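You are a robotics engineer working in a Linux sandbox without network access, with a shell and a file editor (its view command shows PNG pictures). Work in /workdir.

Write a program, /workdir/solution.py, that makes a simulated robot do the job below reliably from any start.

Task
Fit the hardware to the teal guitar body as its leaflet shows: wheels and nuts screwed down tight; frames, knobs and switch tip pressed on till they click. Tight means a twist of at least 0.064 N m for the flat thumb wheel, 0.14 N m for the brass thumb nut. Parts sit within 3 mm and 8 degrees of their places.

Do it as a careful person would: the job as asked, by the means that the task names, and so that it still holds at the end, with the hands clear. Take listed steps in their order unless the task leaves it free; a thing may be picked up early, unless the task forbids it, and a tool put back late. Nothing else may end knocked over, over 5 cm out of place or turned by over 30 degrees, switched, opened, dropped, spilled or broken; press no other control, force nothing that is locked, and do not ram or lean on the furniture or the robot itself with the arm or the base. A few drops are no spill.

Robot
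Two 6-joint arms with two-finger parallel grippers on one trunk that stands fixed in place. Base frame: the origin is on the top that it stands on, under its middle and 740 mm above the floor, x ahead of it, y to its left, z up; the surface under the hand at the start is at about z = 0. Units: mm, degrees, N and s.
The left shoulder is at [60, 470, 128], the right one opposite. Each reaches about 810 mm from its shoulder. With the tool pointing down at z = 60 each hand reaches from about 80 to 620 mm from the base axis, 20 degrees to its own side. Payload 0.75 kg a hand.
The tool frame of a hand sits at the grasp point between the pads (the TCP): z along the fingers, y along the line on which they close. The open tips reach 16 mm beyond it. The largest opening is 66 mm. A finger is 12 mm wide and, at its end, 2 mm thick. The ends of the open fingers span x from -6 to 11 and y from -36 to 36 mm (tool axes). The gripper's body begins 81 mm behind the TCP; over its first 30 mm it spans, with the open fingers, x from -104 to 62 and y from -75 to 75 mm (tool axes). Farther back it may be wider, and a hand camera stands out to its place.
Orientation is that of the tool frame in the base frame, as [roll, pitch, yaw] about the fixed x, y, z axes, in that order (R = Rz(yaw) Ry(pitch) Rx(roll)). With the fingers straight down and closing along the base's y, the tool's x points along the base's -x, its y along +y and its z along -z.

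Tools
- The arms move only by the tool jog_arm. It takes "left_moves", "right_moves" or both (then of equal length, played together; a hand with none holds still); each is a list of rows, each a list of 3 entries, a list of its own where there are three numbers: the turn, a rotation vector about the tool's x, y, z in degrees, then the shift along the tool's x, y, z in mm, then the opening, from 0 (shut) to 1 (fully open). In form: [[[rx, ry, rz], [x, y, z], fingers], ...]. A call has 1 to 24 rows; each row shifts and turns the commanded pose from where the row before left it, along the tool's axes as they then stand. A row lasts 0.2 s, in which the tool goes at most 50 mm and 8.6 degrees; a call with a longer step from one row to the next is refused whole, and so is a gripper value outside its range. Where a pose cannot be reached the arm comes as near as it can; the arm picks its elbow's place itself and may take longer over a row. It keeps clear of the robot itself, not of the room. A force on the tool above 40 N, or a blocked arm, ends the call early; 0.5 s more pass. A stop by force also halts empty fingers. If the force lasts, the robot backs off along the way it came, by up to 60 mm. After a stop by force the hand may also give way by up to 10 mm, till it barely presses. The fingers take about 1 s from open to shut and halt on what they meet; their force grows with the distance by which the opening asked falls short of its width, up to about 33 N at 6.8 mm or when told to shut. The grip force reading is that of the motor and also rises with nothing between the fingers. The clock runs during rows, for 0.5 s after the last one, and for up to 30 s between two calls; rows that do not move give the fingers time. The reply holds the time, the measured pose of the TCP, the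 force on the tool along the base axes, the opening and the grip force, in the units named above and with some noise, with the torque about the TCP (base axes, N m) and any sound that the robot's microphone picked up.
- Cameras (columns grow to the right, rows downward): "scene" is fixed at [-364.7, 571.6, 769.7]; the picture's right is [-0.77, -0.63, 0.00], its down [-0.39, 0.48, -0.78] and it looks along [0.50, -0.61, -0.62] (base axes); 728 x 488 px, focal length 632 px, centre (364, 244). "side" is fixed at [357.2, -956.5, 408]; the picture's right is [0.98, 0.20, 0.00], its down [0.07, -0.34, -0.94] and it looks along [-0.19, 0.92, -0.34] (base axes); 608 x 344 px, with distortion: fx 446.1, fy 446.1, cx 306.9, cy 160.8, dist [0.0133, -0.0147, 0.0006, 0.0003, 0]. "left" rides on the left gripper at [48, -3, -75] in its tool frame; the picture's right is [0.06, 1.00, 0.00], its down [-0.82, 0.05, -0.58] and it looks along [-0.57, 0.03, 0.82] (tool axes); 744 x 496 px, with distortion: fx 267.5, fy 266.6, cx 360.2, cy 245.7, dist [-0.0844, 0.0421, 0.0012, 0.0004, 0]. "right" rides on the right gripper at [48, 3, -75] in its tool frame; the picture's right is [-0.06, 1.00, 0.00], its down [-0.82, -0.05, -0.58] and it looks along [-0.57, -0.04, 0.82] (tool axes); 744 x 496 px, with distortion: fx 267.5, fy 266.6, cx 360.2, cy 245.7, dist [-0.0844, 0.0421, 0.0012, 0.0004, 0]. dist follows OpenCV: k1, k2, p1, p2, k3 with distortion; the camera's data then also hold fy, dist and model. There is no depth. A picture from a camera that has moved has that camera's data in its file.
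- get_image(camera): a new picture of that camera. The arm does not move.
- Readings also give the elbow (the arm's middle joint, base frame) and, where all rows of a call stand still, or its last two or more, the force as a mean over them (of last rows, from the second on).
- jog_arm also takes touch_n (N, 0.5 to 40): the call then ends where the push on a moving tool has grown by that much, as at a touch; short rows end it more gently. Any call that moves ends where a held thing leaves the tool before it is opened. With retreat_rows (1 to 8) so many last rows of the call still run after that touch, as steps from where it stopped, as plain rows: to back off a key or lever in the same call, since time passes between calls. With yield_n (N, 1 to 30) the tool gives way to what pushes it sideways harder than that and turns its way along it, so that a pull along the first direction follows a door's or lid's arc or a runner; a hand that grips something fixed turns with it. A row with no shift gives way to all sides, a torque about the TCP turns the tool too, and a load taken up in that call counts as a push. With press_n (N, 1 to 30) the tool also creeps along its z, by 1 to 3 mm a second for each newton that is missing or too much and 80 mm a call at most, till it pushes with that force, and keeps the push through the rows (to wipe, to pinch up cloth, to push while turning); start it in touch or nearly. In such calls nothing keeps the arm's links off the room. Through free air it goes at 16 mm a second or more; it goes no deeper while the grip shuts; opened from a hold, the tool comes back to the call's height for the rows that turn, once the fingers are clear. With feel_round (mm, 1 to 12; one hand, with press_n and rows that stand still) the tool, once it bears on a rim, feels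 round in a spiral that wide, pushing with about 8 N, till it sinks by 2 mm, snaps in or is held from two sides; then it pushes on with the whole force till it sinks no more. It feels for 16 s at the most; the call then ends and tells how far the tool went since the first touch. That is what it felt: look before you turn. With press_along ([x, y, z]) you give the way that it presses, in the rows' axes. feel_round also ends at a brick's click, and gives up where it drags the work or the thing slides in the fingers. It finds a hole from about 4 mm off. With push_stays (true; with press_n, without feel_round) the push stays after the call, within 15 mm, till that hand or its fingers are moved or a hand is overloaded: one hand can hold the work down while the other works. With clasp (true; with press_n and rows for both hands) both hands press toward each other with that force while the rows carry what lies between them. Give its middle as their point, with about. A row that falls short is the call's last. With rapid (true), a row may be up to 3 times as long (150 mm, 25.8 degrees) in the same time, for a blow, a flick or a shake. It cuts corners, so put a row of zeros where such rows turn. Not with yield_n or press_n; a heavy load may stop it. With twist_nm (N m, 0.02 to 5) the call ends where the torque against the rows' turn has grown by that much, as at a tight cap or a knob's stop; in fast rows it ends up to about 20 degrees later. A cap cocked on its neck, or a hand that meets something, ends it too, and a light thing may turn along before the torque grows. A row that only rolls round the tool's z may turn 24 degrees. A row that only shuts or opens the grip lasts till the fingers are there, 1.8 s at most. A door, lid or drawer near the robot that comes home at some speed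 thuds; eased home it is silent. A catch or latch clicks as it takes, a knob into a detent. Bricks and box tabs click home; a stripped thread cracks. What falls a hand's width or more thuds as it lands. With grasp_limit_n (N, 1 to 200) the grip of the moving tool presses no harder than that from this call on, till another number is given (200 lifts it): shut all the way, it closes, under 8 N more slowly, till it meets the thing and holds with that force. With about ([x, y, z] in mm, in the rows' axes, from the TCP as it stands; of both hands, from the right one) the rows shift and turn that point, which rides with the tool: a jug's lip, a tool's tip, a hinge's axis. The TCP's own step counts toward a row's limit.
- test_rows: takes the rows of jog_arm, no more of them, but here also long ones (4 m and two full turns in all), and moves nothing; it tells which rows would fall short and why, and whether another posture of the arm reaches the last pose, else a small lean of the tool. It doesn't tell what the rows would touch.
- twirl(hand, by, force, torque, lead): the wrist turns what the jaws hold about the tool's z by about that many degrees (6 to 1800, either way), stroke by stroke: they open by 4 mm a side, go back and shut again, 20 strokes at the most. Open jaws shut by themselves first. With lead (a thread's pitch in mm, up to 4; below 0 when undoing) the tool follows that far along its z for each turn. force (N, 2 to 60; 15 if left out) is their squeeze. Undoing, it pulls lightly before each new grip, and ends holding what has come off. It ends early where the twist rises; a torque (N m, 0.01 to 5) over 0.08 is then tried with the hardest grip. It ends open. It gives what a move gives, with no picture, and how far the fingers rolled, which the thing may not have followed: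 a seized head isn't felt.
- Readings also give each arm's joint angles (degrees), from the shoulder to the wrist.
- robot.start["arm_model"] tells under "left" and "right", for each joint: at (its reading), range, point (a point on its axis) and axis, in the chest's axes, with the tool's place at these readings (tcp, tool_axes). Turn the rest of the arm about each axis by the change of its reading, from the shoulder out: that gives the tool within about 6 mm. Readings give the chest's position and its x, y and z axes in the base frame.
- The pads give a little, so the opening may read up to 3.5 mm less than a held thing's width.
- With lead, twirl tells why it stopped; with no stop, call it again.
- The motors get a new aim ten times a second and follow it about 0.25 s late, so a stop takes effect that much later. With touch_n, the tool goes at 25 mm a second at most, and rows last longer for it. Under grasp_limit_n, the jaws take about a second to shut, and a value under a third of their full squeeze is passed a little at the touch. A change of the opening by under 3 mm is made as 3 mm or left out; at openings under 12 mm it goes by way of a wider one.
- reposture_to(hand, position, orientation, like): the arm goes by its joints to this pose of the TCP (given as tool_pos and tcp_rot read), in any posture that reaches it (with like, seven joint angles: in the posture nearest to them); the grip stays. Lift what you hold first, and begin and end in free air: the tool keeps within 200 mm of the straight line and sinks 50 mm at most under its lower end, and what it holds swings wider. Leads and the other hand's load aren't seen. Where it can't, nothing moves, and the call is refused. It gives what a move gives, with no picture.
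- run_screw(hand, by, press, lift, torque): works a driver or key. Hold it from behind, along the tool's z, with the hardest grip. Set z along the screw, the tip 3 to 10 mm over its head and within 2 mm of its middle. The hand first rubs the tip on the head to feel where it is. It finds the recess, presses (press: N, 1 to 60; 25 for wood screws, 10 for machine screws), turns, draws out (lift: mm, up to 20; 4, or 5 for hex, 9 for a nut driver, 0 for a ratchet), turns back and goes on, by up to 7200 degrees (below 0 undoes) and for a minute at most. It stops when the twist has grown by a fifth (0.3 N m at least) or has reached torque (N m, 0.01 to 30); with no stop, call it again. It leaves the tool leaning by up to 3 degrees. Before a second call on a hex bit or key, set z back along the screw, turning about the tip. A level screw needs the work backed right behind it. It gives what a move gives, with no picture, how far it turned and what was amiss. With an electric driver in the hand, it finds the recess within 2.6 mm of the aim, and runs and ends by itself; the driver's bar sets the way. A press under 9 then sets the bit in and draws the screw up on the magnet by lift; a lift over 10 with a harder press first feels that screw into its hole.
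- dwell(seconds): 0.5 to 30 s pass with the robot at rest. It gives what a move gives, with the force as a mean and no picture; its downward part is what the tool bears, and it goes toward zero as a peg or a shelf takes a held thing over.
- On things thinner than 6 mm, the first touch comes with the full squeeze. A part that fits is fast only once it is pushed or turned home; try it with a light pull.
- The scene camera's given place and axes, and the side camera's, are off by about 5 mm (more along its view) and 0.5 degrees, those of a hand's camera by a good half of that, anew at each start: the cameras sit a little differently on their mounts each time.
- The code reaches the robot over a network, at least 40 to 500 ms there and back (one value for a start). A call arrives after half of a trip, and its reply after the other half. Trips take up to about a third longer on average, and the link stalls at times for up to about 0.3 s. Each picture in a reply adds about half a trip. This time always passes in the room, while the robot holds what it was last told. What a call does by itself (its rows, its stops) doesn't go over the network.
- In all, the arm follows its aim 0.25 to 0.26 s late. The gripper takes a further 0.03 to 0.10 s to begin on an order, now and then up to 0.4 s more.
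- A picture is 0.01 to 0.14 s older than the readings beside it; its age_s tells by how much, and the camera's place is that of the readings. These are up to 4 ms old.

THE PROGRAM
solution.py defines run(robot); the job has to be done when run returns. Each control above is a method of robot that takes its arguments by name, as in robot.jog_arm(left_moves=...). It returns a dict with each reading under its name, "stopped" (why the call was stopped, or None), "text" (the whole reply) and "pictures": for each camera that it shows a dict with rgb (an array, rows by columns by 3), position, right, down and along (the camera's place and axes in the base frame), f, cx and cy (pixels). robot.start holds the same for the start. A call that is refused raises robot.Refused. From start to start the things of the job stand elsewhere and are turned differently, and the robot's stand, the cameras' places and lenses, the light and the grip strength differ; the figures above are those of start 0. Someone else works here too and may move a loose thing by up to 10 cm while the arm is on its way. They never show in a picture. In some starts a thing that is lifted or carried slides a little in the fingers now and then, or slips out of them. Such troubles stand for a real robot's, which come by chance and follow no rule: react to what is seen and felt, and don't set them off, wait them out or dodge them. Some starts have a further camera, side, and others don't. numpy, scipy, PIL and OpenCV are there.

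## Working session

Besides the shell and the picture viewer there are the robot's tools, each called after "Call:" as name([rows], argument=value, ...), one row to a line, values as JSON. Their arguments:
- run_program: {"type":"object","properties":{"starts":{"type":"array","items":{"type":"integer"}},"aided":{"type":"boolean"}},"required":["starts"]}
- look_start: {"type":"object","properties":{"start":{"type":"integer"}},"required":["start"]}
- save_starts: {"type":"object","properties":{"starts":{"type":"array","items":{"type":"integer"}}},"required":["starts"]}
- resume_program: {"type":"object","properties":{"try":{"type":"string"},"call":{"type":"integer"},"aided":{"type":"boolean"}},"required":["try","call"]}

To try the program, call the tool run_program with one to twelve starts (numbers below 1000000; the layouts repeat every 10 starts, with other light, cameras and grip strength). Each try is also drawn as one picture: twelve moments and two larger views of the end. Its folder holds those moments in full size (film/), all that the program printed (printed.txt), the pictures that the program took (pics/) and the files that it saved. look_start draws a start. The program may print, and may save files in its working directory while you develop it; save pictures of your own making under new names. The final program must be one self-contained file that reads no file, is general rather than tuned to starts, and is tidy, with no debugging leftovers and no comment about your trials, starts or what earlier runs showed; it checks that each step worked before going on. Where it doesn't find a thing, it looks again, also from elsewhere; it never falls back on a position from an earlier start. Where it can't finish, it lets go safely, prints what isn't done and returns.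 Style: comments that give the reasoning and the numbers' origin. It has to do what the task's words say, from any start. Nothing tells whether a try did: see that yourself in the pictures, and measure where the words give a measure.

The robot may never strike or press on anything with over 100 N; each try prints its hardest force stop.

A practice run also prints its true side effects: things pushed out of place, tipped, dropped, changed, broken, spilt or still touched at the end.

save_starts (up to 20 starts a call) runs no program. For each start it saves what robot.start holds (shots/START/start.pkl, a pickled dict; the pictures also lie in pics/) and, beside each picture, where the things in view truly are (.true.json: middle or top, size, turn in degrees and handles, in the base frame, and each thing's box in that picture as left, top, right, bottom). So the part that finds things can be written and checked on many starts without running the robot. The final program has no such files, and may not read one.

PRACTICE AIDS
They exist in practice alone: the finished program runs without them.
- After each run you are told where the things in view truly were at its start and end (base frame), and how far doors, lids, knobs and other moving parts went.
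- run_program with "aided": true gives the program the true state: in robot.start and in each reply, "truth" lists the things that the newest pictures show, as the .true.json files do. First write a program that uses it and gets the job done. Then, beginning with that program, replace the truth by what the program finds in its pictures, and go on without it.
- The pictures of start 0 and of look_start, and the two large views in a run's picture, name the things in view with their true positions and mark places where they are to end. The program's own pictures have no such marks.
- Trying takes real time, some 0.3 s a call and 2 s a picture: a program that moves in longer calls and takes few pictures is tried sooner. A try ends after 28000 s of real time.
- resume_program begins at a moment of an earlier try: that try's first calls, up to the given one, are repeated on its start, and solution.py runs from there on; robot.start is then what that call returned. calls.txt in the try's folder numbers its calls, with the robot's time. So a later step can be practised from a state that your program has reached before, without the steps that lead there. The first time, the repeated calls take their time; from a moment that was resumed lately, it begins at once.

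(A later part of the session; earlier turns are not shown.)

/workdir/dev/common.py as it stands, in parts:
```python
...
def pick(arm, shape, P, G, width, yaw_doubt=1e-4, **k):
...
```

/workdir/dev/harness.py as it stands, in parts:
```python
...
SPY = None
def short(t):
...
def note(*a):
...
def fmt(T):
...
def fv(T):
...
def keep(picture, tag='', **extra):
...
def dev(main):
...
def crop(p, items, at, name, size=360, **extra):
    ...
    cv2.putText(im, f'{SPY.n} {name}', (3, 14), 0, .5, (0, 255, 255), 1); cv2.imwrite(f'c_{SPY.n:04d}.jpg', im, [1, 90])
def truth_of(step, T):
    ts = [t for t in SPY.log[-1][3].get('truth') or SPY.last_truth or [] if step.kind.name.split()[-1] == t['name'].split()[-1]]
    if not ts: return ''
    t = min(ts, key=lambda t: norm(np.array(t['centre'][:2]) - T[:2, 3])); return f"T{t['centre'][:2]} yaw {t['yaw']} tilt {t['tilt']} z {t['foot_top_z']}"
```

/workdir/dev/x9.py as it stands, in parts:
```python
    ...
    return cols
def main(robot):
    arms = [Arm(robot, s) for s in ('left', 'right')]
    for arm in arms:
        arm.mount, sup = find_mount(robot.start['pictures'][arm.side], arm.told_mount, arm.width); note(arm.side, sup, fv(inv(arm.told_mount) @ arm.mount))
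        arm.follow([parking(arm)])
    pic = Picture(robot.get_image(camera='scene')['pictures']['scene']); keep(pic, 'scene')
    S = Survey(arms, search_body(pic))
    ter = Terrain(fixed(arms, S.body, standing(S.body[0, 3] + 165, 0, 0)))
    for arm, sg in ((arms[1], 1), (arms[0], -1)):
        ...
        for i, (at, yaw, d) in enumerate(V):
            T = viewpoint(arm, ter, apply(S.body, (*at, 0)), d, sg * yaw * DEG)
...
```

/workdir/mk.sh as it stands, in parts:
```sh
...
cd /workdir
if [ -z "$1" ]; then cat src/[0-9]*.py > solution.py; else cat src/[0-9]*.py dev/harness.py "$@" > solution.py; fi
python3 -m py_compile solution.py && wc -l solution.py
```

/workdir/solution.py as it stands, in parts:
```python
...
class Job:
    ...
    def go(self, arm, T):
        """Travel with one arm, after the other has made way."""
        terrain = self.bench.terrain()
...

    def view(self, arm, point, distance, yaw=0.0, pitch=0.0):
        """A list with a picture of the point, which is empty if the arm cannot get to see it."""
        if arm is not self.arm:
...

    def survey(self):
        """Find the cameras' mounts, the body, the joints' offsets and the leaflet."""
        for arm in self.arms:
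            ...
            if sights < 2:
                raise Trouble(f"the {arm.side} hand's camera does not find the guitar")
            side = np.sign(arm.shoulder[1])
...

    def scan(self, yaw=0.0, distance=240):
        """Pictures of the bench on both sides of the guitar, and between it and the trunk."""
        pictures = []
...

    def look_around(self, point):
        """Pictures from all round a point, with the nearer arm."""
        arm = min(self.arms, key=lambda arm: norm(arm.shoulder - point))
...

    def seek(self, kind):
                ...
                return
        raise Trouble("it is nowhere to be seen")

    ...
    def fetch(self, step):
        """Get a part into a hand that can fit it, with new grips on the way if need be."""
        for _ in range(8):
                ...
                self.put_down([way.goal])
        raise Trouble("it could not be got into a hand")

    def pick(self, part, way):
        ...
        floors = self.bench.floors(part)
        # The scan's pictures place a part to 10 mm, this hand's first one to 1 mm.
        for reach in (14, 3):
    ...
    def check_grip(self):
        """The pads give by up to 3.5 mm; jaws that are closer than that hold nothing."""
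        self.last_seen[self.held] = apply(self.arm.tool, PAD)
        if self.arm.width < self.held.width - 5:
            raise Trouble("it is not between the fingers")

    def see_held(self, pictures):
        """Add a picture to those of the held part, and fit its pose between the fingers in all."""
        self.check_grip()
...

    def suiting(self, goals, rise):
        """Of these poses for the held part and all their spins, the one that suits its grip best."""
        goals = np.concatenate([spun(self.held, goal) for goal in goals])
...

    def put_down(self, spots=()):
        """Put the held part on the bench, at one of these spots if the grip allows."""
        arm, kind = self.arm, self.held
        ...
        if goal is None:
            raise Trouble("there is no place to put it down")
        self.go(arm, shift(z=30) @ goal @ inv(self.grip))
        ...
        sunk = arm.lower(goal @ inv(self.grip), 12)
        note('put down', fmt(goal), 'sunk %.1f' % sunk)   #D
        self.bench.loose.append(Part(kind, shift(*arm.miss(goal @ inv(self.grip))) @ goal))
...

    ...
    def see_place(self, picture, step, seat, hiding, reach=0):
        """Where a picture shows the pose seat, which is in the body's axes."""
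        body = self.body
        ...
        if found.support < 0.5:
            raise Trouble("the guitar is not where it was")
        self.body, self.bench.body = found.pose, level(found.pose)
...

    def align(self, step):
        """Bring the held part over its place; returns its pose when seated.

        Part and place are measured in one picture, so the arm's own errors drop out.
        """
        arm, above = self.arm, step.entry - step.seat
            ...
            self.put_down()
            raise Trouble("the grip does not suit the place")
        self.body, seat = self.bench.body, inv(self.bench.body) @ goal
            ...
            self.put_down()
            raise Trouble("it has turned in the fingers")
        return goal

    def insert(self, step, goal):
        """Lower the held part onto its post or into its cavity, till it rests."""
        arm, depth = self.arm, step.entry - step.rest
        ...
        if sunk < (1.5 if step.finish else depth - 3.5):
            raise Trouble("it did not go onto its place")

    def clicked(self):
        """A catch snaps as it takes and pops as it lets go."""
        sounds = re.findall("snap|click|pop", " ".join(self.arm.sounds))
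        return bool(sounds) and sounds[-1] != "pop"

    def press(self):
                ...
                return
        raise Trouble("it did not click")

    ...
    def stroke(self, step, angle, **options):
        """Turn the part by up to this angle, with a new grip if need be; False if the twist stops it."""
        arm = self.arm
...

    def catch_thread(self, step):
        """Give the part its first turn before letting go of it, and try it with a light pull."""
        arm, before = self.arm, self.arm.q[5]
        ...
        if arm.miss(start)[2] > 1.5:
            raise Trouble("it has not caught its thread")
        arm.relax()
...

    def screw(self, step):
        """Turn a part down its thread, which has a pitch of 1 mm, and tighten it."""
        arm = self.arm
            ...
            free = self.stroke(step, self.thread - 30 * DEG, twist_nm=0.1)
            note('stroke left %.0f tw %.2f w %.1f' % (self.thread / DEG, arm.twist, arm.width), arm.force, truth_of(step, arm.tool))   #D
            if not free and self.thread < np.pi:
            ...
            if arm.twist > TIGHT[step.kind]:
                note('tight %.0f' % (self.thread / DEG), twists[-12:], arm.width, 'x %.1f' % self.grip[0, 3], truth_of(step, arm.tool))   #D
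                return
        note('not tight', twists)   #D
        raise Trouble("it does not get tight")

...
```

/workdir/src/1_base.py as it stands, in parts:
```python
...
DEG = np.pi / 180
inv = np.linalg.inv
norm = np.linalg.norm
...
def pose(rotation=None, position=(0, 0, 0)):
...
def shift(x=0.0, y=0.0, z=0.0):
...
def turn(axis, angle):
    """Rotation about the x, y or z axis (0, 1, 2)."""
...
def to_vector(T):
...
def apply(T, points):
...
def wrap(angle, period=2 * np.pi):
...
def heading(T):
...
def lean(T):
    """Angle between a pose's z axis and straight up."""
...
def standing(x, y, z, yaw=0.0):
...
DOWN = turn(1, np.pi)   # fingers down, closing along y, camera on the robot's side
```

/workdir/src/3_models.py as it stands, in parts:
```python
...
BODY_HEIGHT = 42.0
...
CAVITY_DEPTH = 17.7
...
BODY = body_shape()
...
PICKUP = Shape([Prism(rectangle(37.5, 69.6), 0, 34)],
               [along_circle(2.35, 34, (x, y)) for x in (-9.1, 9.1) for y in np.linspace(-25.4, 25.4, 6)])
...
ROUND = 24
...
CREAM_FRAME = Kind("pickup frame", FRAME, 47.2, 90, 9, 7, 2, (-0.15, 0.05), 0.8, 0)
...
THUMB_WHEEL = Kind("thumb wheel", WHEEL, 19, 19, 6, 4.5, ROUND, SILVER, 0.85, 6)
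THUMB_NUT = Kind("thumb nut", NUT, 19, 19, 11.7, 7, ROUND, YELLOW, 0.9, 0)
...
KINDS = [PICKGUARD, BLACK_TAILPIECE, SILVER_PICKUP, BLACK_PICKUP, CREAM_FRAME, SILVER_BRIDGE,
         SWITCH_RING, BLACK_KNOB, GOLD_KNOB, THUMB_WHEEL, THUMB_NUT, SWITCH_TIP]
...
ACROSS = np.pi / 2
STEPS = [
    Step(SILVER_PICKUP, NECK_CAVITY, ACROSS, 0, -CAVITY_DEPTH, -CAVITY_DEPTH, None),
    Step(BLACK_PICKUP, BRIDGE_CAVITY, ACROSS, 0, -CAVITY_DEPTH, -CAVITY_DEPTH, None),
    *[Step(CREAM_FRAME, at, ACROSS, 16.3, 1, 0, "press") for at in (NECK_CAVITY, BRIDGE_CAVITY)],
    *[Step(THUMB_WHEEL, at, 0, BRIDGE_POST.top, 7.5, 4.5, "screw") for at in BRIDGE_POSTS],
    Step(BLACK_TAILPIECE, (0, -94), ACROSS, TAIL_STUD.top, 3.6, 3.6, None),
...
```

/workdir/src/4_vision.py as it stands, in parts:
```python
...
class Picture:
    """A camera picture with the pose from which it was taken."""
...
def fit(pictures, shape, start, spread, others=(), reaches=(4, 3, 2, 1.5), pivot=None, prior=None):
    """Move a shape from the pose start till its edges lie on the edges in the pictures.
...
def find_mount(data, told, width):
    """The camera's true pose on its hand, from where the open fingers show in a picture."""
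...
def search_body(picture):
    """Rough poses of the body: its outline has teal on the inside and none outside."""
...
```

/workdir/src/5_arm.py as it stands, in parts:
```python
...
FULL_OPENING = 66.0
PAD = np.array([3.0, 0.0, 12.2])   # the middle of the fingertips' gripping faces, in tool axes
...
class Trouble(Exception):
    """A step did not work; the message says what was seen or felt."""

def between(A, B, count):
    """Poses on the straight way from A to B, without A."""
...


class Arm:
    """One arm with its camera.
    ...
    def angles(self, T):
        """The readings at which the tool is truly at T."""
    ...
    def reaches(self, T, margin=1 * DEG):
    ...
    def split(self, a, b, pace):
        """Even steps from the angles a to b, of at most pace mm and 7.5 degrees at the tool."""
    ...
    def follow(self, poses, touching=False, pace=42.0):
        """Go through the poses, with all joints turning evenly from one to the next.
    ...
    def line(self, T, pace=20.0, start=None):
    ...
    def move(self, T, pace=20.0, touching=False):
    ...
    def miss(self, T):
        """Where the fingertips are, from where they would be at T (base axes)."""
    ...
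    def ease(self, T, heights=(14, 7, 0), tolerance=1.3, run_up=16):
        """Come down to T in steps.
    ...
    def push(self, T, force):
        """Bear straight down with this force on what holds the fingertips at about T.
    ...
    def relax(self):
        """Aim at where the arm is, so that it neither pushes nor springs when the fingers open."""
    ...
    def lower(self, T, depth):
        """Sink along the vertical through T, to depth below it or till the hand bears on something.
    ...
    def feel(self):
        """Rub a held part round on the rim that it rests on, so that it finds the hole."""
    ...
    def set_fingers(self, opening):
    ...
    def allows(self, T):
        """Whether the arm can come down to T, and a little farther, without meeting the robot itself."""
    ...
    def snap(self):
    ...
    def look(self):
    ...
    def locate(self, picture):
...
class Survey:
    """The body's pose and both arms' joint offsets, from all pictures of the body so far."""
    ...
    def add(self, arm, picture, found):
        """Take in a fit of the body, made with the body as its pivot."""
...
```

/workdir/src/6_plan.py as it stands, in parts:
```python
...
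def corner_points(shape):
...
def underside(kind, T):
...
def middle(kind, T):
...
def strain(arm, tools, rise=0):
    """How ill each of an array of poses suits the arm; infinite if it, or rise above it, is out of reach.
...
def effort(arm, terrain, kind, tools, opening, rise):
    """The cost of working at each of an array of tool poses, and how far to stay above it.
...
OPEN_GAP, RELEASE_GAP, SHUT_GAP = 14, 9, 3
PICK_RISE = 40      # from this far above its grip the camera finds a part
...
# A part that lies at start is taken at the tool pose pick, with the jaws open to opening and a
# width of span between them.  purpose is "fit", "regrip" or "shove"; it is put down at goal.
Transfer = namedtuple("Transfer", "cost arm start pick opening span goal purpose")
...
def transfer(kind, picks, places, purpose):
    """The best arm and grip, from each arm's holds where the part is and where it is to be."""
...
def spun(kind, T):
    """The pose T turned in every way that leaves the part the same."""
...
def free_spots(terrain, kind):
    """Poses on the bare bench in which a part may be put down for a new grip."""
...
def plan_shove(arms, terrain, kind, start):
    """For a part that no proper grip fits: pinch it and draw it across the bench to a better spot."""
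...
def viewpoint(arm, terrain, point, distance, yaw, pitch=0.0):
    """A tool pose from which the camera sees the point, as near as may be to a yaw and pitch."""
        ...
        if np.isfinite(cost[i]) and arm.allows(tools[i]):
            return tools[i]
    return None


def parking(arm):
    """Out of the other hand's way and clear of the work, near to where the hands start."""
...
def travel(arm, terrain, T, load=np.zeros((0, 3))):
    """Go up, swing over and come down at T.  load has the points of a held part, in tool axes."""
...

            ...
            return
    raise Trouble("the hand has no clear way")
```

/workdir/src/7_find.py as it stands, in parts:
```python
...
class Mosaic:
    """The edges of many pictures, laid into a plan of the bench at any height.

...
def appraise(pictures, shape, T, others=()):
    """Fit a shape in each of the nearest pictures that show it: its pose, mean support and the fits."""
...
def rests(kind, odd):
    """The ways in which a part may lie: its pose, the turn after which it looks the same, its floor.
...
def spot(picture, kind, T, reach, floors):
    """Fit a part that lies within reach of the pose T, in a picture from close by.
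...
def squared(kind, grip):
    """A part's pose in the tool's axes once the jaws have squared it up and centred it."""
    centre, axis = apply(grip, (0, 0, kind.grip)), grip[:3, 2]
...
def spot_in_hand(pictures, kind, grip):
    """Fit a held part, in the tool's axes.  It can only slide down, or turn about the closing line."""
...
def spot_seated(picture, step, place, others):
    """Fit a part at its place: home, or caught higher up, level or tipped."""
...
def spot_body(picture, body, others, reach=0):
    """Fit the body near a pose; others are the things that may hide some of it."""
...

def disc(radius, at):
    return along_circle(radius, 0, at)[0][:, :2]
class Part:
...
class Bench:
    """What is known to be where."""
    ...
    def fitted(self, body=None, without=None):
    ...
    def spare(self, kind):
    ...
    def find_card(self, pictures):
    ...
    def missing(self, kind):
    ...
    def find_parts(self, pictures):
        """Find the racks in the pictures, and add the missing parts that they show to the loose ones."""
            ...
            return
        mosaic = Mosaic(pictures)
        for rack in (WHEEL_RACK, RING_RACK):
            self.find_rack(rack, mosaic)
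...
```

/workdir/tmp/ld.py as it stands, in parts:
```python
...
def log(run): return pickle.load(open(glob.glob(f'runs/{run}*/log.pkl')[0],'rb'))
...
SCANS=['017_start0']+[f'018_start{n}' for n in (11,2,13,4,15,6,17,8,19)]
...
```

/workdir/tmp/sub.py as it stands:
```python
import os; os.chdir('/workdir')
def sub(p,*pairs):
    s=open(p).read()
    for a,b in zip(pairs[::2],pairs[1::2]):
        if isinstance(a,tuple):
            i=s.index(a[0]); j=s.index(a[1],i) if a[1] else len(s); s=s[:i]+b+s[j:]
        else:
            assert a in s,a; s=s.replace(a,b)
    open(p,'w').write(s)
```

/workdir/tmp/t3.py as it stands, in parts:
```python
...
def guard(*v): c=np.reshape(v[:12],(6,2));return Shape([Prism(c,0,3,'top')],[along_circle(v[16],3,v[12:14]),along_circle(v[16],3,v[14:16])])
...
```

```bash
cd /workdir && cp src/8_job.py old/8_job_ctx6.py && cat > src/8_job.py <<'E'


# ---------------------------------------------------------------- the job

# Body points, camera yaws and distances for the survey; each arm looks at its own half.
SURVEY_VIEWS = {
    "right": [((0, -40), 45, 260), ((0, -70), 100, 200), ((-70, -60), 0, 190), ((30, -60), 60, 165),
              ((-80, -90), 130, 165)],
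    "left": [((0, 110), -45, 260), ((0, 90), -100, 200), ((-60, 110), 0, 190), ((50, 120), -60, 165),
             ((-60, 100), -130, 165)]}
HOVERS = (32, 18, 9)  # heights over its place from which a held part is looked at
STROKE = 160 * DEG    # the last joint turns this far each way, 20 degrees short of its stops
# The twist reading holds up to 0.14 N m of friction; beyond that, these are 1.6 times what is asked or more.
TIGHT = {THUMB_WHEEL: 0.30, THUMB_NUT: 0.36}


def level(T):
    return standing(*T[:2, 3], BODY_HEIGHT, heading(T))


def over_seat(step, height):
    """The pose, in the body's axes, of a step's part with its underside at this height."""
    return standing(*step.at, height, step.yaw)


class Job:
    def __init__(self, robot):
        self.robot, self.bench = robot, None
        self.arms = [Arm(robot, side) for side in ("right", "left")]
        self.arm = self.arms[0]   # the one at work
        self.body = None          # the body's pose in its last picture
        # The kind of part that it holds, that part's pose in the tool's axes and its width between the jaws.
        self.held = self.grip = self.span = None
        self.offers = 0           # how often the part has been brought to its place in this grip
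        self.placed = False       # whether the present step's part is on its post or in its cavity
        self.thread = None        # the angle that a part which has caught its thread has yet to turn
        self.lost = None          # the point at which a part went missing, till it is looked for

    # -------- getting about and looking

    def go(self, arm, T):
        """Travel with one arm, after the other has made way."""
        terrain = self.bench.terrain()
        if arm is not self.arm:
            travel(self.arm, terrain, parking(self.arm))
        self.arm = arm
        load = apply(self.grip, corner_points(self.held.shape)) if self.held else np.zeros((0, 3))
        travel(arm, terrain, T, load)

    def view(self, arm, point, distance, yaw=0.0, pitch=0.0):
        """A list with a picture of the point, which is empty if the arm cannot get to see it."""
        if not self.held:
            arm.opening = FULL_OPENING
        try:
            if arm is not self.arm:
                self.go(self.arm, parking(self.arm))
            self.go(arm, viewpoint(arm, self.bench.terrain(), np.array(point, float), distance, yaw, pitch))
        except NoWay:
            return []
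        return [arm.look()]

    def survey(self):
        """Find the cameras' mounts, the body, the joints' offsets and the leaflet."""
        for arm in self.arms:
            self.arm, arm.offsets = arm, np.zeros(6)
            first = find_mount(arm.snap(), arm.told_mount, arm.width)
            arm.follow([parking(arm)])
            second = find_mount(arm.snap(), arm.told_mount, arm.width)
            arm.mount, support = max(first, second, key=lambda found: found[1])
            note(arm.side, 'mount', round(first[1], 2), round(second[1], 2), fv(inv(first[0]) @ second[0]))   #D
            if support < 0.4:
                raise Trouble(f"the {arm.side} hand's camera does not show its fingers")
        survey = Survey(self.arms, search_body(Picture(self.robot.get_image(camera="scene")["pictures"]["scene"])))
        self.bench = Bench(self.arms, survey.body)
        card_views = []
        for arm in self.arms:
            sights = 0
            for at, yaw, distance in SURVEY_VIEWS[arm.side] * 2:
                for picture in self.view(arm, apply(survey.body, (*at, 0)), distance, yaw * DEG):
                    found = spot_body_roughly(picture, survey.body if sights else search_body(picture))
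                    if found.support > 0.7:
                        survey.add(arm, picture, found)
                        self.bench.body, sights = level(survey.body), sights + 1
                    else: note('survey', arm.side, fv(inv(survey.body) @ found.pose), round(found.support, 2))   #D
                if sights == len(SURVEY_VIEWS[arm.side]):
                    break
            if sights < 2:
                raise Trouble(f"the {arm.side} hand's camera does not find the guitar")
            side = np.sign(arm.shoulder[1])
            card_views += self.view(arm, (survey.body[0, 3] + 240, 90 * side, 90), 330, -20 * DEG * side, -35 * DEG)
        for picture in card_views:
            picture.arm.locate(picture)
        self.bench.find_card(card_views)
        note('body', fmt(self.bench.body), 'card', fmt(self.bench.card), [arm.offsets / DEG for arm in self.arms])   #D

    def find_body(self):
        """Look for the body anew, from high over where it was."""
        for yaw in np.array([45, 100, 0]) * DEG * -np.sign(self.arm.shoulder[1]):
            for picture in self.view(self.arm, self.bench.body[:3, 3], 280, yaw):
                start = search_body(picture)
                found = spot_body_roughly(picture, start, self.bench.fitted(start))
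                note('find body', fmt(found.pose), round(found.support, 2))   #D
                if found.support > 0.6:
                    self.bench.body = level(found.pose)
                    return

    def scan(self, yaw=0.0, distance=240):
        """Pictures of the bench on both sides of the guitar, and between it and the trunk."""
        pictures = []
        for arm in sorted(self.arms, key=lambda arm: arm is not self.arm):
            side = np.sign(arm.shoulder[1])
            row = [(x, 305 * side - 25) for x in range(610, 0, -65)]
            for at in row + [(70, 170 * side), (140, 130 * side), (110, 50 * side)]:
                pictures += self.view(arm, (*at, 0), distance, -yaw * side, 15 * DEG)
        return pictures

    def look_around(self, point, radius=50):
        """Pictures from all round a point, with the nearer arm."""
        arm = min(self.arms, key=lambda arm: norm(arm.shoulder - point))
        ring = np.array([(1, 0), (0, 1), (-1, 0), (0, -1), (0, 0)]) * radius + point[:2]
        return [picture for i, at in enumerate(ring)
                for picture in self.view(arm, (*at, 0), 215, (i % 3 - 1) * 30 * DEG, 10 * DEG)]

    def seek(self, kind):
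        """Find the missing parts of a kind: first where one was lost, then all over."""
        bench, point = self.bench, self.lost
        searches = [lambda: self.look_around(bench.body[:3, 3], 90) + self.scan(),
                    lambda: self.scan(50 * DEG, 200)]
        if point is not None:
            searches[:0] = [lambda: self.look_around(point), lambda: self.look_around(point, 120)]
        for search_there in searches:
            pictures = search_there()
            for picture in pictures: keep(picture, 'seek', side=picture.arm.side)   #D
            bench.find_parts(pictures)
            self.lost = None
            note('seek', kind.name, [fmt(part.pose) for part in bench.spare(kind)], truth_of(kind))   #D
            if not bench.missing(kind):
                break
        if not bench.spare(kind):
            raise Trouble("it is nowhere to be seen")

    # -------- taking up and putting down

    def plan(self, step):
        """The spare part that is easiest to bring to a step's place, and its next transfer."""
        options = [(plan(self.arms, self.bench.terrain(without=part), step.kind, part.pose, self.bench.seat(step),
                         step.entry - step.seat + HOVERS[0], step.finish == "screw"), part)
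                   for part in self.bench.spare(step.kind)]
        way, part = min(options, key=lambda option: option[0].cost)
        if not np.isfinite(way.cost):
            way = plan_shove(self.arms, self.bench.terrain(without=part), step.kind, part.pose)
        note('plan', part.kind.name, way.arm.side, round(way.cost, 1), fmt(part.pose), 'tool', fmt(way.pick @ DOWN), way.purpose, way.purpose != 'fit' and fmt(way.goal) or '')   #D
        return part, way

    def fetch(self, step):
        """Get a part into a hand that can fit it, with new grips on the way if need be."""
        for _ in range(10):
            if self.lost is not None or not self.bench.spare(step.kind):
                self.seek(step.kind)
            part, way = self.plan(step)
            if not self.grasp(part, way):
                continue
            if way.purpose == "shove":
                self.shove(way)
                continue
            self.arm.move(shift(z=30) @ self.arm.tool, 8)
            self.check_grip()
            if way.purpose == "fit":
                return
            self.put_down([way.goal])
        raise Trouble("it could not be got into a hand")

    def grasp(self, part, way):
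        """Shut the fingers on a part; False if a close look calls for a new plan."""
        arm, kind, bench = way.arm, part.kind, self.bench
        part.pose, hold = way.start, inv(way.start) @ way.pick
        arm.opening = way.opening
        self.go(arm, shift(z=PICK_RISE) @ way.pick)
        floors = bench.floors(part)
        # The scan's pictures place a part to 10 mm, this hand's first one to 1 mm.
        for reach in (14, 3):
            picture = arm.look()
            found = spot(picture, kind, part.pose, reach, floors)
            note('spot', fv(inv(part.pose) @ found.pose), 'z %.1f' % underside(kind, found.pose), round(found.support / kind.clarity, 2), found.count, truth_of(kind, found.pose))   #D
            crop(picture, [(kind.shape, found.pose)], middle(kind, found.pose), 'spot', P=found.pose)   #D
            if found.support < 0.72 * kind.clarity:
                bench.loose.remove(part)
                bench.phantoms.append(part)
                self.lost = middle(kind, part.pose)
                return False
            turned, part.pose = norm(to_vector(inv(part.pose) @ found.pose)[3:]), found.pose
            if turned > 12 * DEG or not arm.reaches(part.pose @ hold):
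                return False
            if reach > 3:
                arm.move(shift(z=22) @ part.pose @ hold)
        # From here on the fingers may move it, so after any trouble it has to be looked for.
        bench.loose.remove(part)
        self.lost = middle(kind, part.pose)
        arm.ease(part.pose @ hold)
        note('at grip', arm.miss(part.pose @ hold))   #D
        self.shut(kind, part.pose, way.span)
        note('shut', arm.width, arm.miss(part.pose @ hold))   #D
        self.lost, self.offers = None, 0
        return True

    def shut(self, kind, T, span):
        self.arm.set_fingers(0)
        self.held, self.grip, self.span = kind, squared(kind, inv(self.arm.tool) @ T), span
        self.check_grip()

    def holding(self):
        """The pads give by up to 3.5 mm; jaws that are closer than that hold nothing."""
        return self.arm.width > max(self.span - 5, self.span / 2)

    def check_grip(self):
        if not self.holding():
            raise Trouble("it is not between the fingers")

    def shove(self, way):
        """Draw a pinched part across the bench, just clear of it, and let it go there."""
        arm, start = self.arm, self.arm.tool
        end = shift(*way.goal[:3, 3] - way.start[:3, 3]) @ start
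        arm.follow([shift(z=4) @ start] + arm.line(shift(z=4) @ end, 8, shift(z=4) @ start) + [end], touching=True)
        note('shoved', arm.miss(end), arm.force, arm.width)   #D
        self.lost = middle(self.held, way.goal)
        self.let_go()

    def see_held(self, pictures):
        """Add a picture to those of the held part, and fit its pose between the fingers in all."""
        self.check_grip()
        pictures.append(self.arm.look())
        found = spot_in_hand(pictures, self.held, self.grip)
        note('in hand', fv(shift(*-PAD) @ found.pose @ inv(self.grip) @ shift(*PAD)), round(found.support, 2), found.count, 'w', self.arm.width)   #D
        return found

    def suiting(self, goals, rise):
        """Of these poses for the held part and all their spins, the one that suits its grip best."""
        kind = self.held
        goals = np.concatenate([spun(kind, goal) for goal in goals])
        cost, _ = effort(self.arm, self.bench.terrain(), kind, goals @ inv(self.grip), kind.width + SHUT_GAP, rise)
        return goals[cost.argmin()] if np.isfinite(cost.min()) else None

    def put_down(self, spots=()):
        """Put the held part on the bench, at one of these spots if the grip allows."""
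        arm, kind = self.arm, self.held
        self.grip = self.see_held([]).pose
        goal = self.suiting(spots, PICK_RISE) if spots else None
        if goal is None:
            free = free_spots(self.bench.terrain(), kind)
            goal = self.suiting(free, PICK_RISE)
        if goal is None:
            # It has turned too far in the fingers to be laid flat, so it is set on its lowest corner.
            hanging = pose((DOWN @ self.grip)[:3, :3])
            goal = self.suiting([shift(*T[:2, 3], -underside(kind, hanging)) @ hanging for T in free], PICK_RISE)
        if goal is None:
            raise Trouble("there is no place to put it down")
        self.go(arm, shift(z=30) @ goal @ inv(self.grip))
        self.grip = self.see_held([]).pose
        for height in (20, 13, 6):
            arm.move(shift(z=height) @ goal @ inv(self.grip))
        sunk = arm.lower(goal @ inv(self.grip), 12)
        note('put down', fmt(goal), 'sunk %.1f' % sunk)   #D
        self.bench.loose.append(Part(kind, shift(*arm.miss(goal @ inv(self.grip))[:2]) @ goal))
        self.let_go()

    def let_go(self):
        arm = self.arm
        arm.relax()
        arm.set_fingers(max(arm.width + 1.5, self.span) + RELEASE_GAP)
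        self.held = None
        arm.move(shift(z=35) @ arm.tool, 8)

    # -------- fitting

    def see_place(self, picture, step, seat, hiding, reach=0):
        """Where a picture shows the pose seat, which is in the body's axes."""
        body = self.body
        found = spot_body(picture, body, self.bench.fitted(body) + hiding, reach)
        note('  body', fv(inv(body @ seat) @ found.pose @ seat), round(found.support, 2), found.count)   #D
        if found.support < 0.5:
            crop(picture, [(BODY, found.pose)], found.pose[:3, 3], 'nobody') if 0 else keep(picture, 'nobody', B=body)   #D
            self.find_body()
            raise Trouble("the guitar is not where it was")
        self.body, self.bench.body = found.pose, level(found.pose)
        if step.kind is not CREAM_FRAME or self.placed:
            return self.body @ seat
        # A frame has to go over its pickup, which has a millimetre of play in its cavity.
        pickup = self.body @ seat @ shift(z=-CAVITY_DEPTH)
        found = fit([picture], PICKUP, pickup, (0.7, 0.7, 0.1, 0.003, 0.003, 0.02), hiding, (3, 2, 1.5))
        note('  pickup', fv(inv(pickup) @ found.pose), round(found.support, 2))   #D
        return found.pose @ shift(z=CAVITY_DEPTH)

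    def align(self, step):
        """Bring the held part over its place; returns its pose when seated.

        Part and place are measured in one picture, so the arm's own errors drop out.
        """
        arm, above = self.arm, step.entry - step.seat
        self.offers += 1
        goal = self.suiting([self.bench.seat(step)], above + HOVERS[0])
        if goal is None or self.offers > 3:
            self.put_down()
            raise Trouble("the grip does not suit the place")
        self.body, seat = self.bench.body, inv(self.bench.body) @ goal
        self.go(arm, shift(z=above + HOVERS[0]) @ goal @ inv(self.grip))
        pictures = []
        for height in HOVERS:
            found = self.see_held(pictures)
            picture, hiding = pictures[-1], [(step.kind.shape, pictures[-1].tool @ found.pose)]
            goal = self.see_place(picture, step, seat, hiding, 12 if height == HOVERS[0] else 0)
            if height in (HOVERS[0], HOVERS[-1]): crop(picture, hiding + [(BODY, self.body)] + self.bench.fitted(self.body), middle(step.kind, hiding[0][1]), 'align', P=hiding[0][1], B=self.body, G=self.grip)   #D
            # A part on a thread has to turn about the hand's own axis.
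            askew = step.finish == "screw" and lean(DOWN @ found.pose) > 5 * DEG
            if found.support < 0.4 or askew or not arm.reaches(goal @ inv(found.pose)):
                self.put_down()
                raise Trouble("it has turned in the fingers")
            if height > HOVERS[-1]:
                arm.move(shift(z=above + HOVERS[len(pictures)]) @ goal @ inv(found.pose))
        self.grip = found.pose
        return goal

    def insert(self, step, goal):
        """Lower the held part onto its post or into its cavity, till it rests."""
        arm, depth = self.arm, step.entry - step.rest
        entry = shift(z=step.entry - step.seat) @ goal @ inv(self.grip)
        arm.sounds.clear()
        arm.ease(shift(z=3) @ entry, heights=(0,))
        note('hover', arm.miss(entry))   #D
        sunk = arm.lower(entry, depth + 3)
        if sunk < 1.5:
            arm.feel()
            note('felt', arm.miss(entry), arm.force)   #D
            sunk = arm.lower(shift(*arm.miss(entry)[:2]) @ entry, depth + 3)
        note('lowered', arm.miss(entry), 'of %.1f' % depth, truth_of(step.kind, goal))   #D
        self.check_grip()
        # The part's height between the fingers is known to 3 mm; a click, a thread or a look will tell more.
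        if sunk < max(1.5, depth - 3.5):
            raise Trouble("it did not go onto its place")
        self.placed = True

    def regrip(self, step):
        """Take hold of a part on its post, from straight above; on a thread, turned back for a full stroke."""
        arm, kind = self.arm, step.kind
        seat = over_seat(step, step.rest if self.thread is None else step.seat + max(self.thread, 0) / (2 * np.pi))
        hold = shift(z=kind.grip) @ DOWN @ shift(*-PAD)
        # Any wider, the fingers would sweep the frame beside a wheel.
        opening = kind.width + (8 if kind is THUMB_WHEEL else 13)
        if self.held:
            arm.relax()
            arm.set_fingers(opening)
            self.held = None
            arm.roll(-STROKE - arm.q[5], self.grip[0, 3])
        else:
            self.body, hold = self.bench.body, turn(2, ACROSS) @ hold
            tools, roll = spun(kind, self.body @ seat) @ hold, -STROKE * (step.finish == "screw")
            costs = {arm: strain(arm, tools, 25) + np.abs(arm.angles(tools)[:, 5] - roll) for arm in self.arms}
            arm = min(costs, key=lambda arm: costs[arm].min())
            arm.opening = opening
            self.go(arm, shift(z=25) @ tools[costs[arm].argmin()])
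        place = self.see_place(arm.look(), step, seat, [(kind.shape, self.body @ seat)], 6)
        spin = heading(inv(place) @ arm.tool @ inv(hold))
        place = place @ turn(2, spin if kind.spins == ROUND else spin - wrap(spin, np.pi))
        # From the pads' edge, 3 mm off their middle, the fingers walk off the part under load.
        off = apply(inv(place @ hold) @ arm.tool, PAD) - PAD
        note('regrip', off, truth_of(kind, place))   #D
        if np.any(np.abs(off) > (2, 2.5, 2)):
            arm.follow([shift(z=z) @ place @ hold for z in (12, 24, 24, 20) if z > -off[2] - 5])
            arm.ease(place @ hold)
            note('  again', apply(inv(place @ hold) @ arm.tool, PAD) - PAD)   #D
        self.shut(kind, place, kind.width)

    def clicked(self):
        """A catch snaps as it takes and pops as it lets go."""
        sounds = re.findall("snap|click|pop", " ".join(self.arm.sounds))
        return bool(sounds) and sounds[-1] != "pop"

    def press(self, step):
        """Push harder and harder till the part clicks; if it does not, once more in an upright grip."""
        for last_try in (False, True):
            if not self.held:
                self.regrip(step)
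            arm, start = self.arm, self.arm.tool
            # From about 28 N on, a part only slides in the fingers.
            for force in range(12, 29, 4):
                if self.clicked() or arm.force[2] > 28:
                    break
                arm.push(shift(z=arm.miss(start)[2]) @ start, force)
                note('push', force, arm.miss(start), arm.force, arm.width, arm.sounds)   #D
            if last_try and not self.clicked():
                self.placed = False
                break
            self.let_go()
            if self.clicked():
                return
        raise Trouble("it did not click")

    def stroke(self, step, angle, **options):
        """Turn the part by up to this angle, with a new grip if need be; False if the twist stops it."""
        if not self.held or STROKE - self.arm.q[5] < min(angle, 70 * DEG):
            self.regrip(step)
        arm, before = self.arm, self.arm.q[5]
        free = arm.roll(min(angle, STROKE - before), self.grip[0, 3], **options)
        self.thread -= arm.q[5] - before
        self.check_grip()
        return free

    def catch_thread(self, step):
        """Give the part its first turn before letting go of it, and try it with a light pull."""
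        if not self.held:
            self.regrip(step)
        arm, before = self.arm, self.arm.q[5]
        arm.roll(STROKE - before, self.grip[0, 3], twist_nm=0.1)
        start = arm.tool
        arm.move(shift(z=5) @ start, touching=True)
        note('pull', arm.miss(start), arm.force)   #D
        if arm.miss(start)[2] > 1.5:
            self.placed = False
            raise Trouble("it has not caught its thread")
        arm.relax()
        self.thread = (step.rest - step.seat) * 2 * np.pi - (arm.q[5] - before)

    def screw(self, step):
        """Turn a part down its thread, which has a pitch of 1 mm, and tighten it."""
        if self.thread is None:
            self.catch_thread(step)
        # Fast strokes overshoot, so they end 30 degrees before the seat; the twist stop is a guard.
        for _ in range(12):
            if self.thread < 35 * DEG:
                break
            free = self.stroke(step, self.thread - 30 * DEG, twist_nm=0.1)
            note('stroke left %.0f tw %.2f w %.1f' % (self.thread / DEG, self.arm.twist, self.arm.width), self.arm.force, truth_of(step.kind, self.arm.tool))   #D
            if not free and self.thread < np.pi:
                break
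        twists, doubted = [], False
        for _ in range(150):
            self.stroke(step, 3 * DEG)
            twists.append(round(float(self.arm.twist), 2))   #D
            if self.arm.twist > TIGHT[step.kind]:
                note('tight %.0f' % (self.thread / DEG), twists[-12:], self.arm.width, 'x %.1f' % self.grip[0, 3], truth_of(step.kind, self.arm.tool))   #D
                self.let_go()
                # Long before the seat, the twist may come from a finger that has caught on something.
                if self.thread < 200 * DEG or doubted:
                    return
                doubted = True
        note('not tight', twists)   #D
        raise Trouble("it does not get tight")

    def examine(self, step):
        """Whether a step's part lies at its place, as seen from up to four sides.

        If not, it is put among the loose parts where it is seen, or else counted as lost.
        """
        kind, seat, seen = step.kind, over_seat(step, step.seat), []
        for yaw in (None, 70, -70, 0):
            self.body = self.bench.body
            point = middle(kind, self.body @ seat)
            for picture in [self.arm.look()] if yaw is None else self.view(self.arm, point, 150, yaw * DEG):
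                place = self.see_place(picture, step, seat, [(kind.shape, self.body @ seat)], 6)
                found = spot_seated(picture, step, place, self.bench.fitted(self.body))
                off = inv(place) @ found.pose
                note('inspect', fv(off), round(found.support / kind.clarity, 2), found.count, truth_of(kind, place))   #D
                crop(picture, [(kind.shape, found.pose)], middle(kind, found.pose), 'done', P=found.pose, B=self.body)   #D
                if found.support > 0.7 * kind.clarity:
                    # A single picture gives the height to 2.5 mm and the tilt to 3 degrees.
                    if norm(off[:2, 3]) < 3 and -4 < off[2, 3] < step.rest - step.seat + 4 and lean(off) < 6 * DEG:
                        return True
                    seen.append(found)
        if seen:
            self.bench.loose.append(Part(kind, max(seen, key=lambda found: found.support).pose))
        self.lost = None if seen else point
        return False

    def mount(self, step):
        """Carry out a step, or go on with it from where trouble cut it short."""
        note('=====', STEPS.index(step), step.kind.name, self.held and 'held' or '', self.placed and 'placed' or '')   #D
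        if not self.placed and self.lost is not None and norm(self.lost[:2] - self.bench.seat(step)[:2, 3]) < 25:
            self.placed = self.examine(step)
        if not self.placed:
            if not self.held:
                self.fetch(step)
            self.insert(step, self.align(step))
        if step.finish == "press":
            self.press(step)
        elif step.finish == "screw":
            self.screw(step)
        else:
            if self.held:
                self.let_go()
            self.placed = self.examine(step)
            if not self.placed:
                raise Trouble("it does not sit in its place")
        self.bench.done.append(step)
        self.placed, self.thread, self.lost = False, None, None

    def back_off(self):
        """After trouble, get the hand clear: with its part, if it has one that is not yet in place."""
        arm = self.arm
        arm.relax()
        if self.held and not self.holding() and self.thread is None:
            self.placed, self.lost = False, apply(arm.tool, PAD)
        if self.held and (self.placed or not self.holding()):
            self.let_go()
        elif arm.reaches(shift(z=30) @ arm.tool):
            arm.move(shift(z=30) @ arm.tool, 8)

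    def persist(self, action, attempts):
        """Do something, again and again if it meets with trouble."""
        for attempt in range(attempts):
            try:
                if attempt:
                    self.back_off()
                return action()
            except Trouble as trouble:
                note('TROUBLE', trouble)   #D
                if attempt == attempts - 1:
                    raise

    def withdraw(self):
        """End with empty hands, clear of the work."""
        if self.held:
            self.back_off()
        if self.held:
            self.put_down()
        if self.bench:
            self.go(self.arm, parking(self.arm))

    def run(self):
        steps = list(STEPS)
        try:
            self.persist(self.survey, 3)
            self.persist(lambda: self.bench.find_parts(self.scan()), 3)
            note('missing', [kind.name for kind in KINDS if self.bench.missing(kind)])   #D
            while steps:
                self.persist(lambda: self.mount(steps[0]), 8)
                steps.pop(0)
        except Trouble as trouble:
            print(f"Stopped at the {steps[0].kind.name}: {trouble}.")
            print("Not fitted:", ", ".join(step.kind.name for step in steps))
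        try:
            self.persist(self.withdraw, 3)
        except Trouble as trouble:
            print(f"The hand is not clear: {trouble}.")


def run(robot):
    Job(robot).run()
E
cat > tmp/e1.py <<'E'
exec(open('tmp/sub.py').read())
sub('src/5_arm.py',
'''def between(A, B, count):''','''class NoWay(Trouble):
    """The hand cannot get to where it is wanted; nothing has moved."""


def between(A, B, count):''')
sub('src/6_plan.py',
'''            return tools[i]
    return None
''','''            return tools[i]
    raise NoWay("the camera cannot get to see it")
''',
'raise Trouble("the hand has no clear way")','raise NoWay("the hand has no clear way")')
sub('src/7_find.py',
'''def disc(radius, at):''','''def spot_body_roughly(picture, start, others=()):
    return fit([picture], BODY, start, [10] * 3 + [0.07] * 3, others, (16, 12, 8, 5, 3, 2, 1.5))


def disc(radius, at):''',
'''        mosaic = Mosaic(pictures)
        for rack in''','''        for part in list(self.loose):
            # One that someone has moved, or that a finger has pushed aside, is found anew.
            _, support, fits = appraise(pictures, part.kind.shape, part.pose)
            if len(fits) > 2 and support < 0.55 * part.kind.clarity:
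                note('   gone', part.kind.name, fmt(part.pose), round(support / part.kind.clarity, 2))   #D
                self.loose.remove(part)
        mosaic = Mosaic(pictures)
        for rack in''')
sub('dev/harness.py',
('def truth_of(',None),'''def truth_of(kind, T=None):
    ts = [t for t in SPY.log[-1][3].get('truth') or SPY.last_truth or [] if kind.name.split()[-1] == t['name'].split()[-1]]
    if T is not None: ts = sorted(ts, key=lambda t: norm(np.array(t['centre'][:2]) - T[:2, 3]))[:1]
    return ' '.join(f"T{t['centre'][:2]} yaw {t['yaw']} tilt {t['tilt']} z {t['foot_top_z']}" for t in ts)
''')
open('dev/all.py','w').write('''def main(robot):
    job = Job(robot)
    try: job.run()
    finally:
        if job.bench: pickle.dump((job.bench.body, [(a.side, a.offsets, a.mount) for a in job.arms]), open('cal.pkl', 'wb'))
run = dev(main)
''')
E
python3 tmp/e1.py; sed -i 's/twists, doubted = \[\], False/twists = []   #D\n        doubted = False/' src/8_job.py; ./mk.sh dev/all.py
cat > tmp/t8.py <<'E'
exec(open('tmp/d1.py').read().split("if __name__")[0])
def one(run):
    cv2.setNumThreads(1); b,arms=bench(run); s=run[4:]+':'; t=time.time()
    for step in STEPS:
        s+=' '+''.join(w[0] for w in step.kind.name.split()).upper()[:2]+step.kind.name[-1]
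        for k in range(4):
            way,part=min(((plan(arms,b.terrain(without=p),step.kind,p.pose,b.seat(step),step.entry-step.seat+32,step.finish=='screw'),p) for p in b.loose if p.kind is step.kind),key=lambda o:o[0].cost)
            if not np.isfinite(way.cost):
                t0=time.time()
                try: way=plan_shove(arms,b.terrain(without=part),step.kind,part.pose); s+=f' SHOVE[{fmt(part.pose)} tool {fmt(way.pick@DOWN)} op {way.opening:.0f} span {way.span:.0f} {time.time()-t0:.0f}s]'
                except Trouble: s+=' STUCK'+fmt(part.pose); break
            sl=lambda T:np.arccos(-T[2,2])/DEG
            s+=f'{way.arm.side[0]}{way.cost:.0f}'
            a,c=sl(way.pick),sl(way.goal@inv(way.start)@way.pick)
            if max(a,c)>17: s+=f'({a:.0f},{c:.0f})'
            if way.purpose=='fit': break
            s+='>[%.0f,%.0f%s]'%(*way.goal[:2,3],'L' if lean(way.goal)>1 else ''); part.pose=way.goal
        b.loose.remove(part); b.done.append(step)
    return s+f' {time.time()-t:.0f}s'
if __name__=='__main__':
    from multiprocessing import Pool
    print('\n'.join(Pool(2).map(one,SCANS)))
E
time python3 tmp/t8.py
```

```text
2212 solution.py
start0: SPpl2(24,25) BPpl2(20,20) PFel1 PFel3(20,20) TWlr1 TWlr1 Ter2 Ber0 TNtr0 TNtr1 SRgl0 Pdl0 STpr12>[440,-420L]r8(40,50) BKbr0 BKbr1 GKbr0 GKbr1 6s
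start11: SPpl0 BPpl2(20,20) PFel1 PFel4(20,20) TWlr1 TWlr1 Ter0 Be SHOVE[(139.5 -21.1 -0.4|-0.0 0.1 168.3) tool (140.1 -23.4 20.6|0.0 -25.0 105.3) op 32 span 14 0s]r4(25,25)>[179,-1]l7(20,20)>[150,60]r1 TNtr4>[510,-420]r0 TNtr5(20,20)>[270,-300]r0 SRgl0 Pdl0 STpr12>[510,-290L]r8(40,50) BKbr0 BKbr0 GKbr0 GKbr2(25,25) 18s
start2: SPpl0 BPpl2(20,20) PFel1 PFer5(25,25) TWlr1 TWlr1 Ter0 Ber3(25,25) TNtr0 TNtr1 SRgl0 Pdl0 STpr9(45,45) BKbr0 BKbr1 GKbr0 GKbr0 3s
start13: SPpl0 BPpl3(20,20) PFel1 PFel4(21,20) TWlr1 TWlr1 Ter0 Ber5(30,30) TNtr1 TNtr1 SRgl0 Pdl0 STp SHOVE[(318.7 -393.6 6.2|90.0 0.0 -165.1) tool (318.8 -382.7 20.7|0.0 -0.0 14.9) op 30 span 21 0s]r1>[279,-394L]r9(45,45) BKbr4(35,35) BKbr5(35,35) GKbr0 GKbr1 5s
start4: SPpl0 BPpl2(20,20) PFel1 PFel3(20,20) TWlr1 TWlr1 Ter0 Ber0 TNtr0 TNtr1 SRgl0 Pdl0 STpr9(45,45) BKbr0 BKbr1 GKbr0 GKbr3(20,20) 3s
start15: SPpl0 BPpl2(20,20) PFel1 PFel4(20,20) TWlr1 TWlr1 Ter0 Be SHOVE[(129.5 -140.6 -0.5|-0.0 0.4 156.3) tool (134.1 -135.3 18.1|0.0 20.0 48.3) op 28 span 14 0s]r2(20,20)>[150,-201]r0 TNtr4(32,0) TNtr6>[510,-360]r0 SRgl0 Pdl0 STpr13(20,20)>[515,-351L]r8(40,50) BKbr0 BKbr0 GKbr0 GKbr0 13s
start6: SPpl0 BPpl4(20,20) PFel3(20,20) PFer8(35,35) TWlr1 TWlr1 Ter0 Be SHOVE[(89.3 -129.0 -0.9|-0.1 -0.2 155.8) tool (92.4 -127.3 20.5|0.0 -30.0 -149.2) op 36 span 14 0s]r6(30,30)>[129,-189]r1 TNtr0 TNtr4>[510,-360]r0 SRgl0 Pdl0 STpr12>[519,-365L]r8(40,50) BKbr0 BKbr4(30,30) GKbr0 GKbr0 11s
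start17: SPpl0 BPp SHOVE[(27.3 145.2 -1.7|0.4 -0.5 34.3) tool (35.0 142.1 34.8|0.0 -55.0 159.3) op 65 span 38 0s]l9(55,55)>[127,245]l2(20,20) PFel1 PFel3 TWlr1 TWlr1 Ter0 Ber0 TNtr0 TNtr5>[330,-420]r0 SRgl0 Pdl0 STpr12>[321,-365L]r8(35,55) BKbr0 BKbr1 GKbr0 GKbr1 11s
start8: SPpl6(35,35) BPp SHOVE[(97.7 297.8 -1.0|-0.3 0.0 13.3) tool (100.8 292.7 37.0|-0.0 15.0 -58.7) op 53 span 38 0s]l2>[138,278]l2(20,20) PFel1 PFel3(20,20) TWlr1 TWlr1 Ter0 Ber1 TNtr0 TNtr1 SRgl0 Pdl0 STpr20(45,45)>[441,-415L]r8(40,50) BKbr0 BKbr2(20,20) GKbr1 GKbr6(40,40) 7s
start19: SPp SHOVE[(60.8 272.8 -0.7|-0.1 0.1 21.2) tool (66.8 265.5 34.6|-0.0 35.0 -50.8) op 53 span 38 0s]l3(35,35)>[121,273]l0 BPpl4(30,30) PFel1 PFel3(20,20) TWlr1 TWlr1 Ter1 Ber0 TNtr0 TNtr0 SRgl0 Pdl0 STp SHOVE[(97.8 -368.6 6.2|90.0 0.0 91.3) tool (112.2 -362.5 18.1|0.0 20.0 56.3) op 44 span 21 0s]r6(20,20)>[158,-329L]r9(45,45) BKbr0 BKbr0 GKbr0 GKbr0 4s
real	0m47.221s
user	1m21.149s
sys	0m0.447s
```

```bash
cd /workdir && tmp/s.sh 020 | cut -c1-400
```

```text
020_start0: |0 |1 |2 |3 @255!the force on the tool passed! @279!it did not click!r @297!the arm cannot get there! @300!there is no place to put it ! @303!there is no place to put it ! !!<run_path>.Trouble: there is no place to put it down real 225 cpu 23
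020_start2: |0 |1 |2 |3 |4aa |5aaa |6 |7 |8aaa |9aaaaaa |10 |11 |12P |13 |14 |15 |16 real 905 cpu 42
020_start4: |0 |1 |2 |3 @255!it did not click! @274!it did not click!r @290!the arm cannot get there!P @305!the grip does not suit the p! @339!it did not click!P |4aaa |5aaa |6 |7 |8 @583!the held thing left the tool!aaa |9s @714!the hand met something on it!s @738!it lies where no hand can ta! @740!it lies where no hand can ta! @742!it lies where no hand can ta! @744!it lies where no hand can ta!
```

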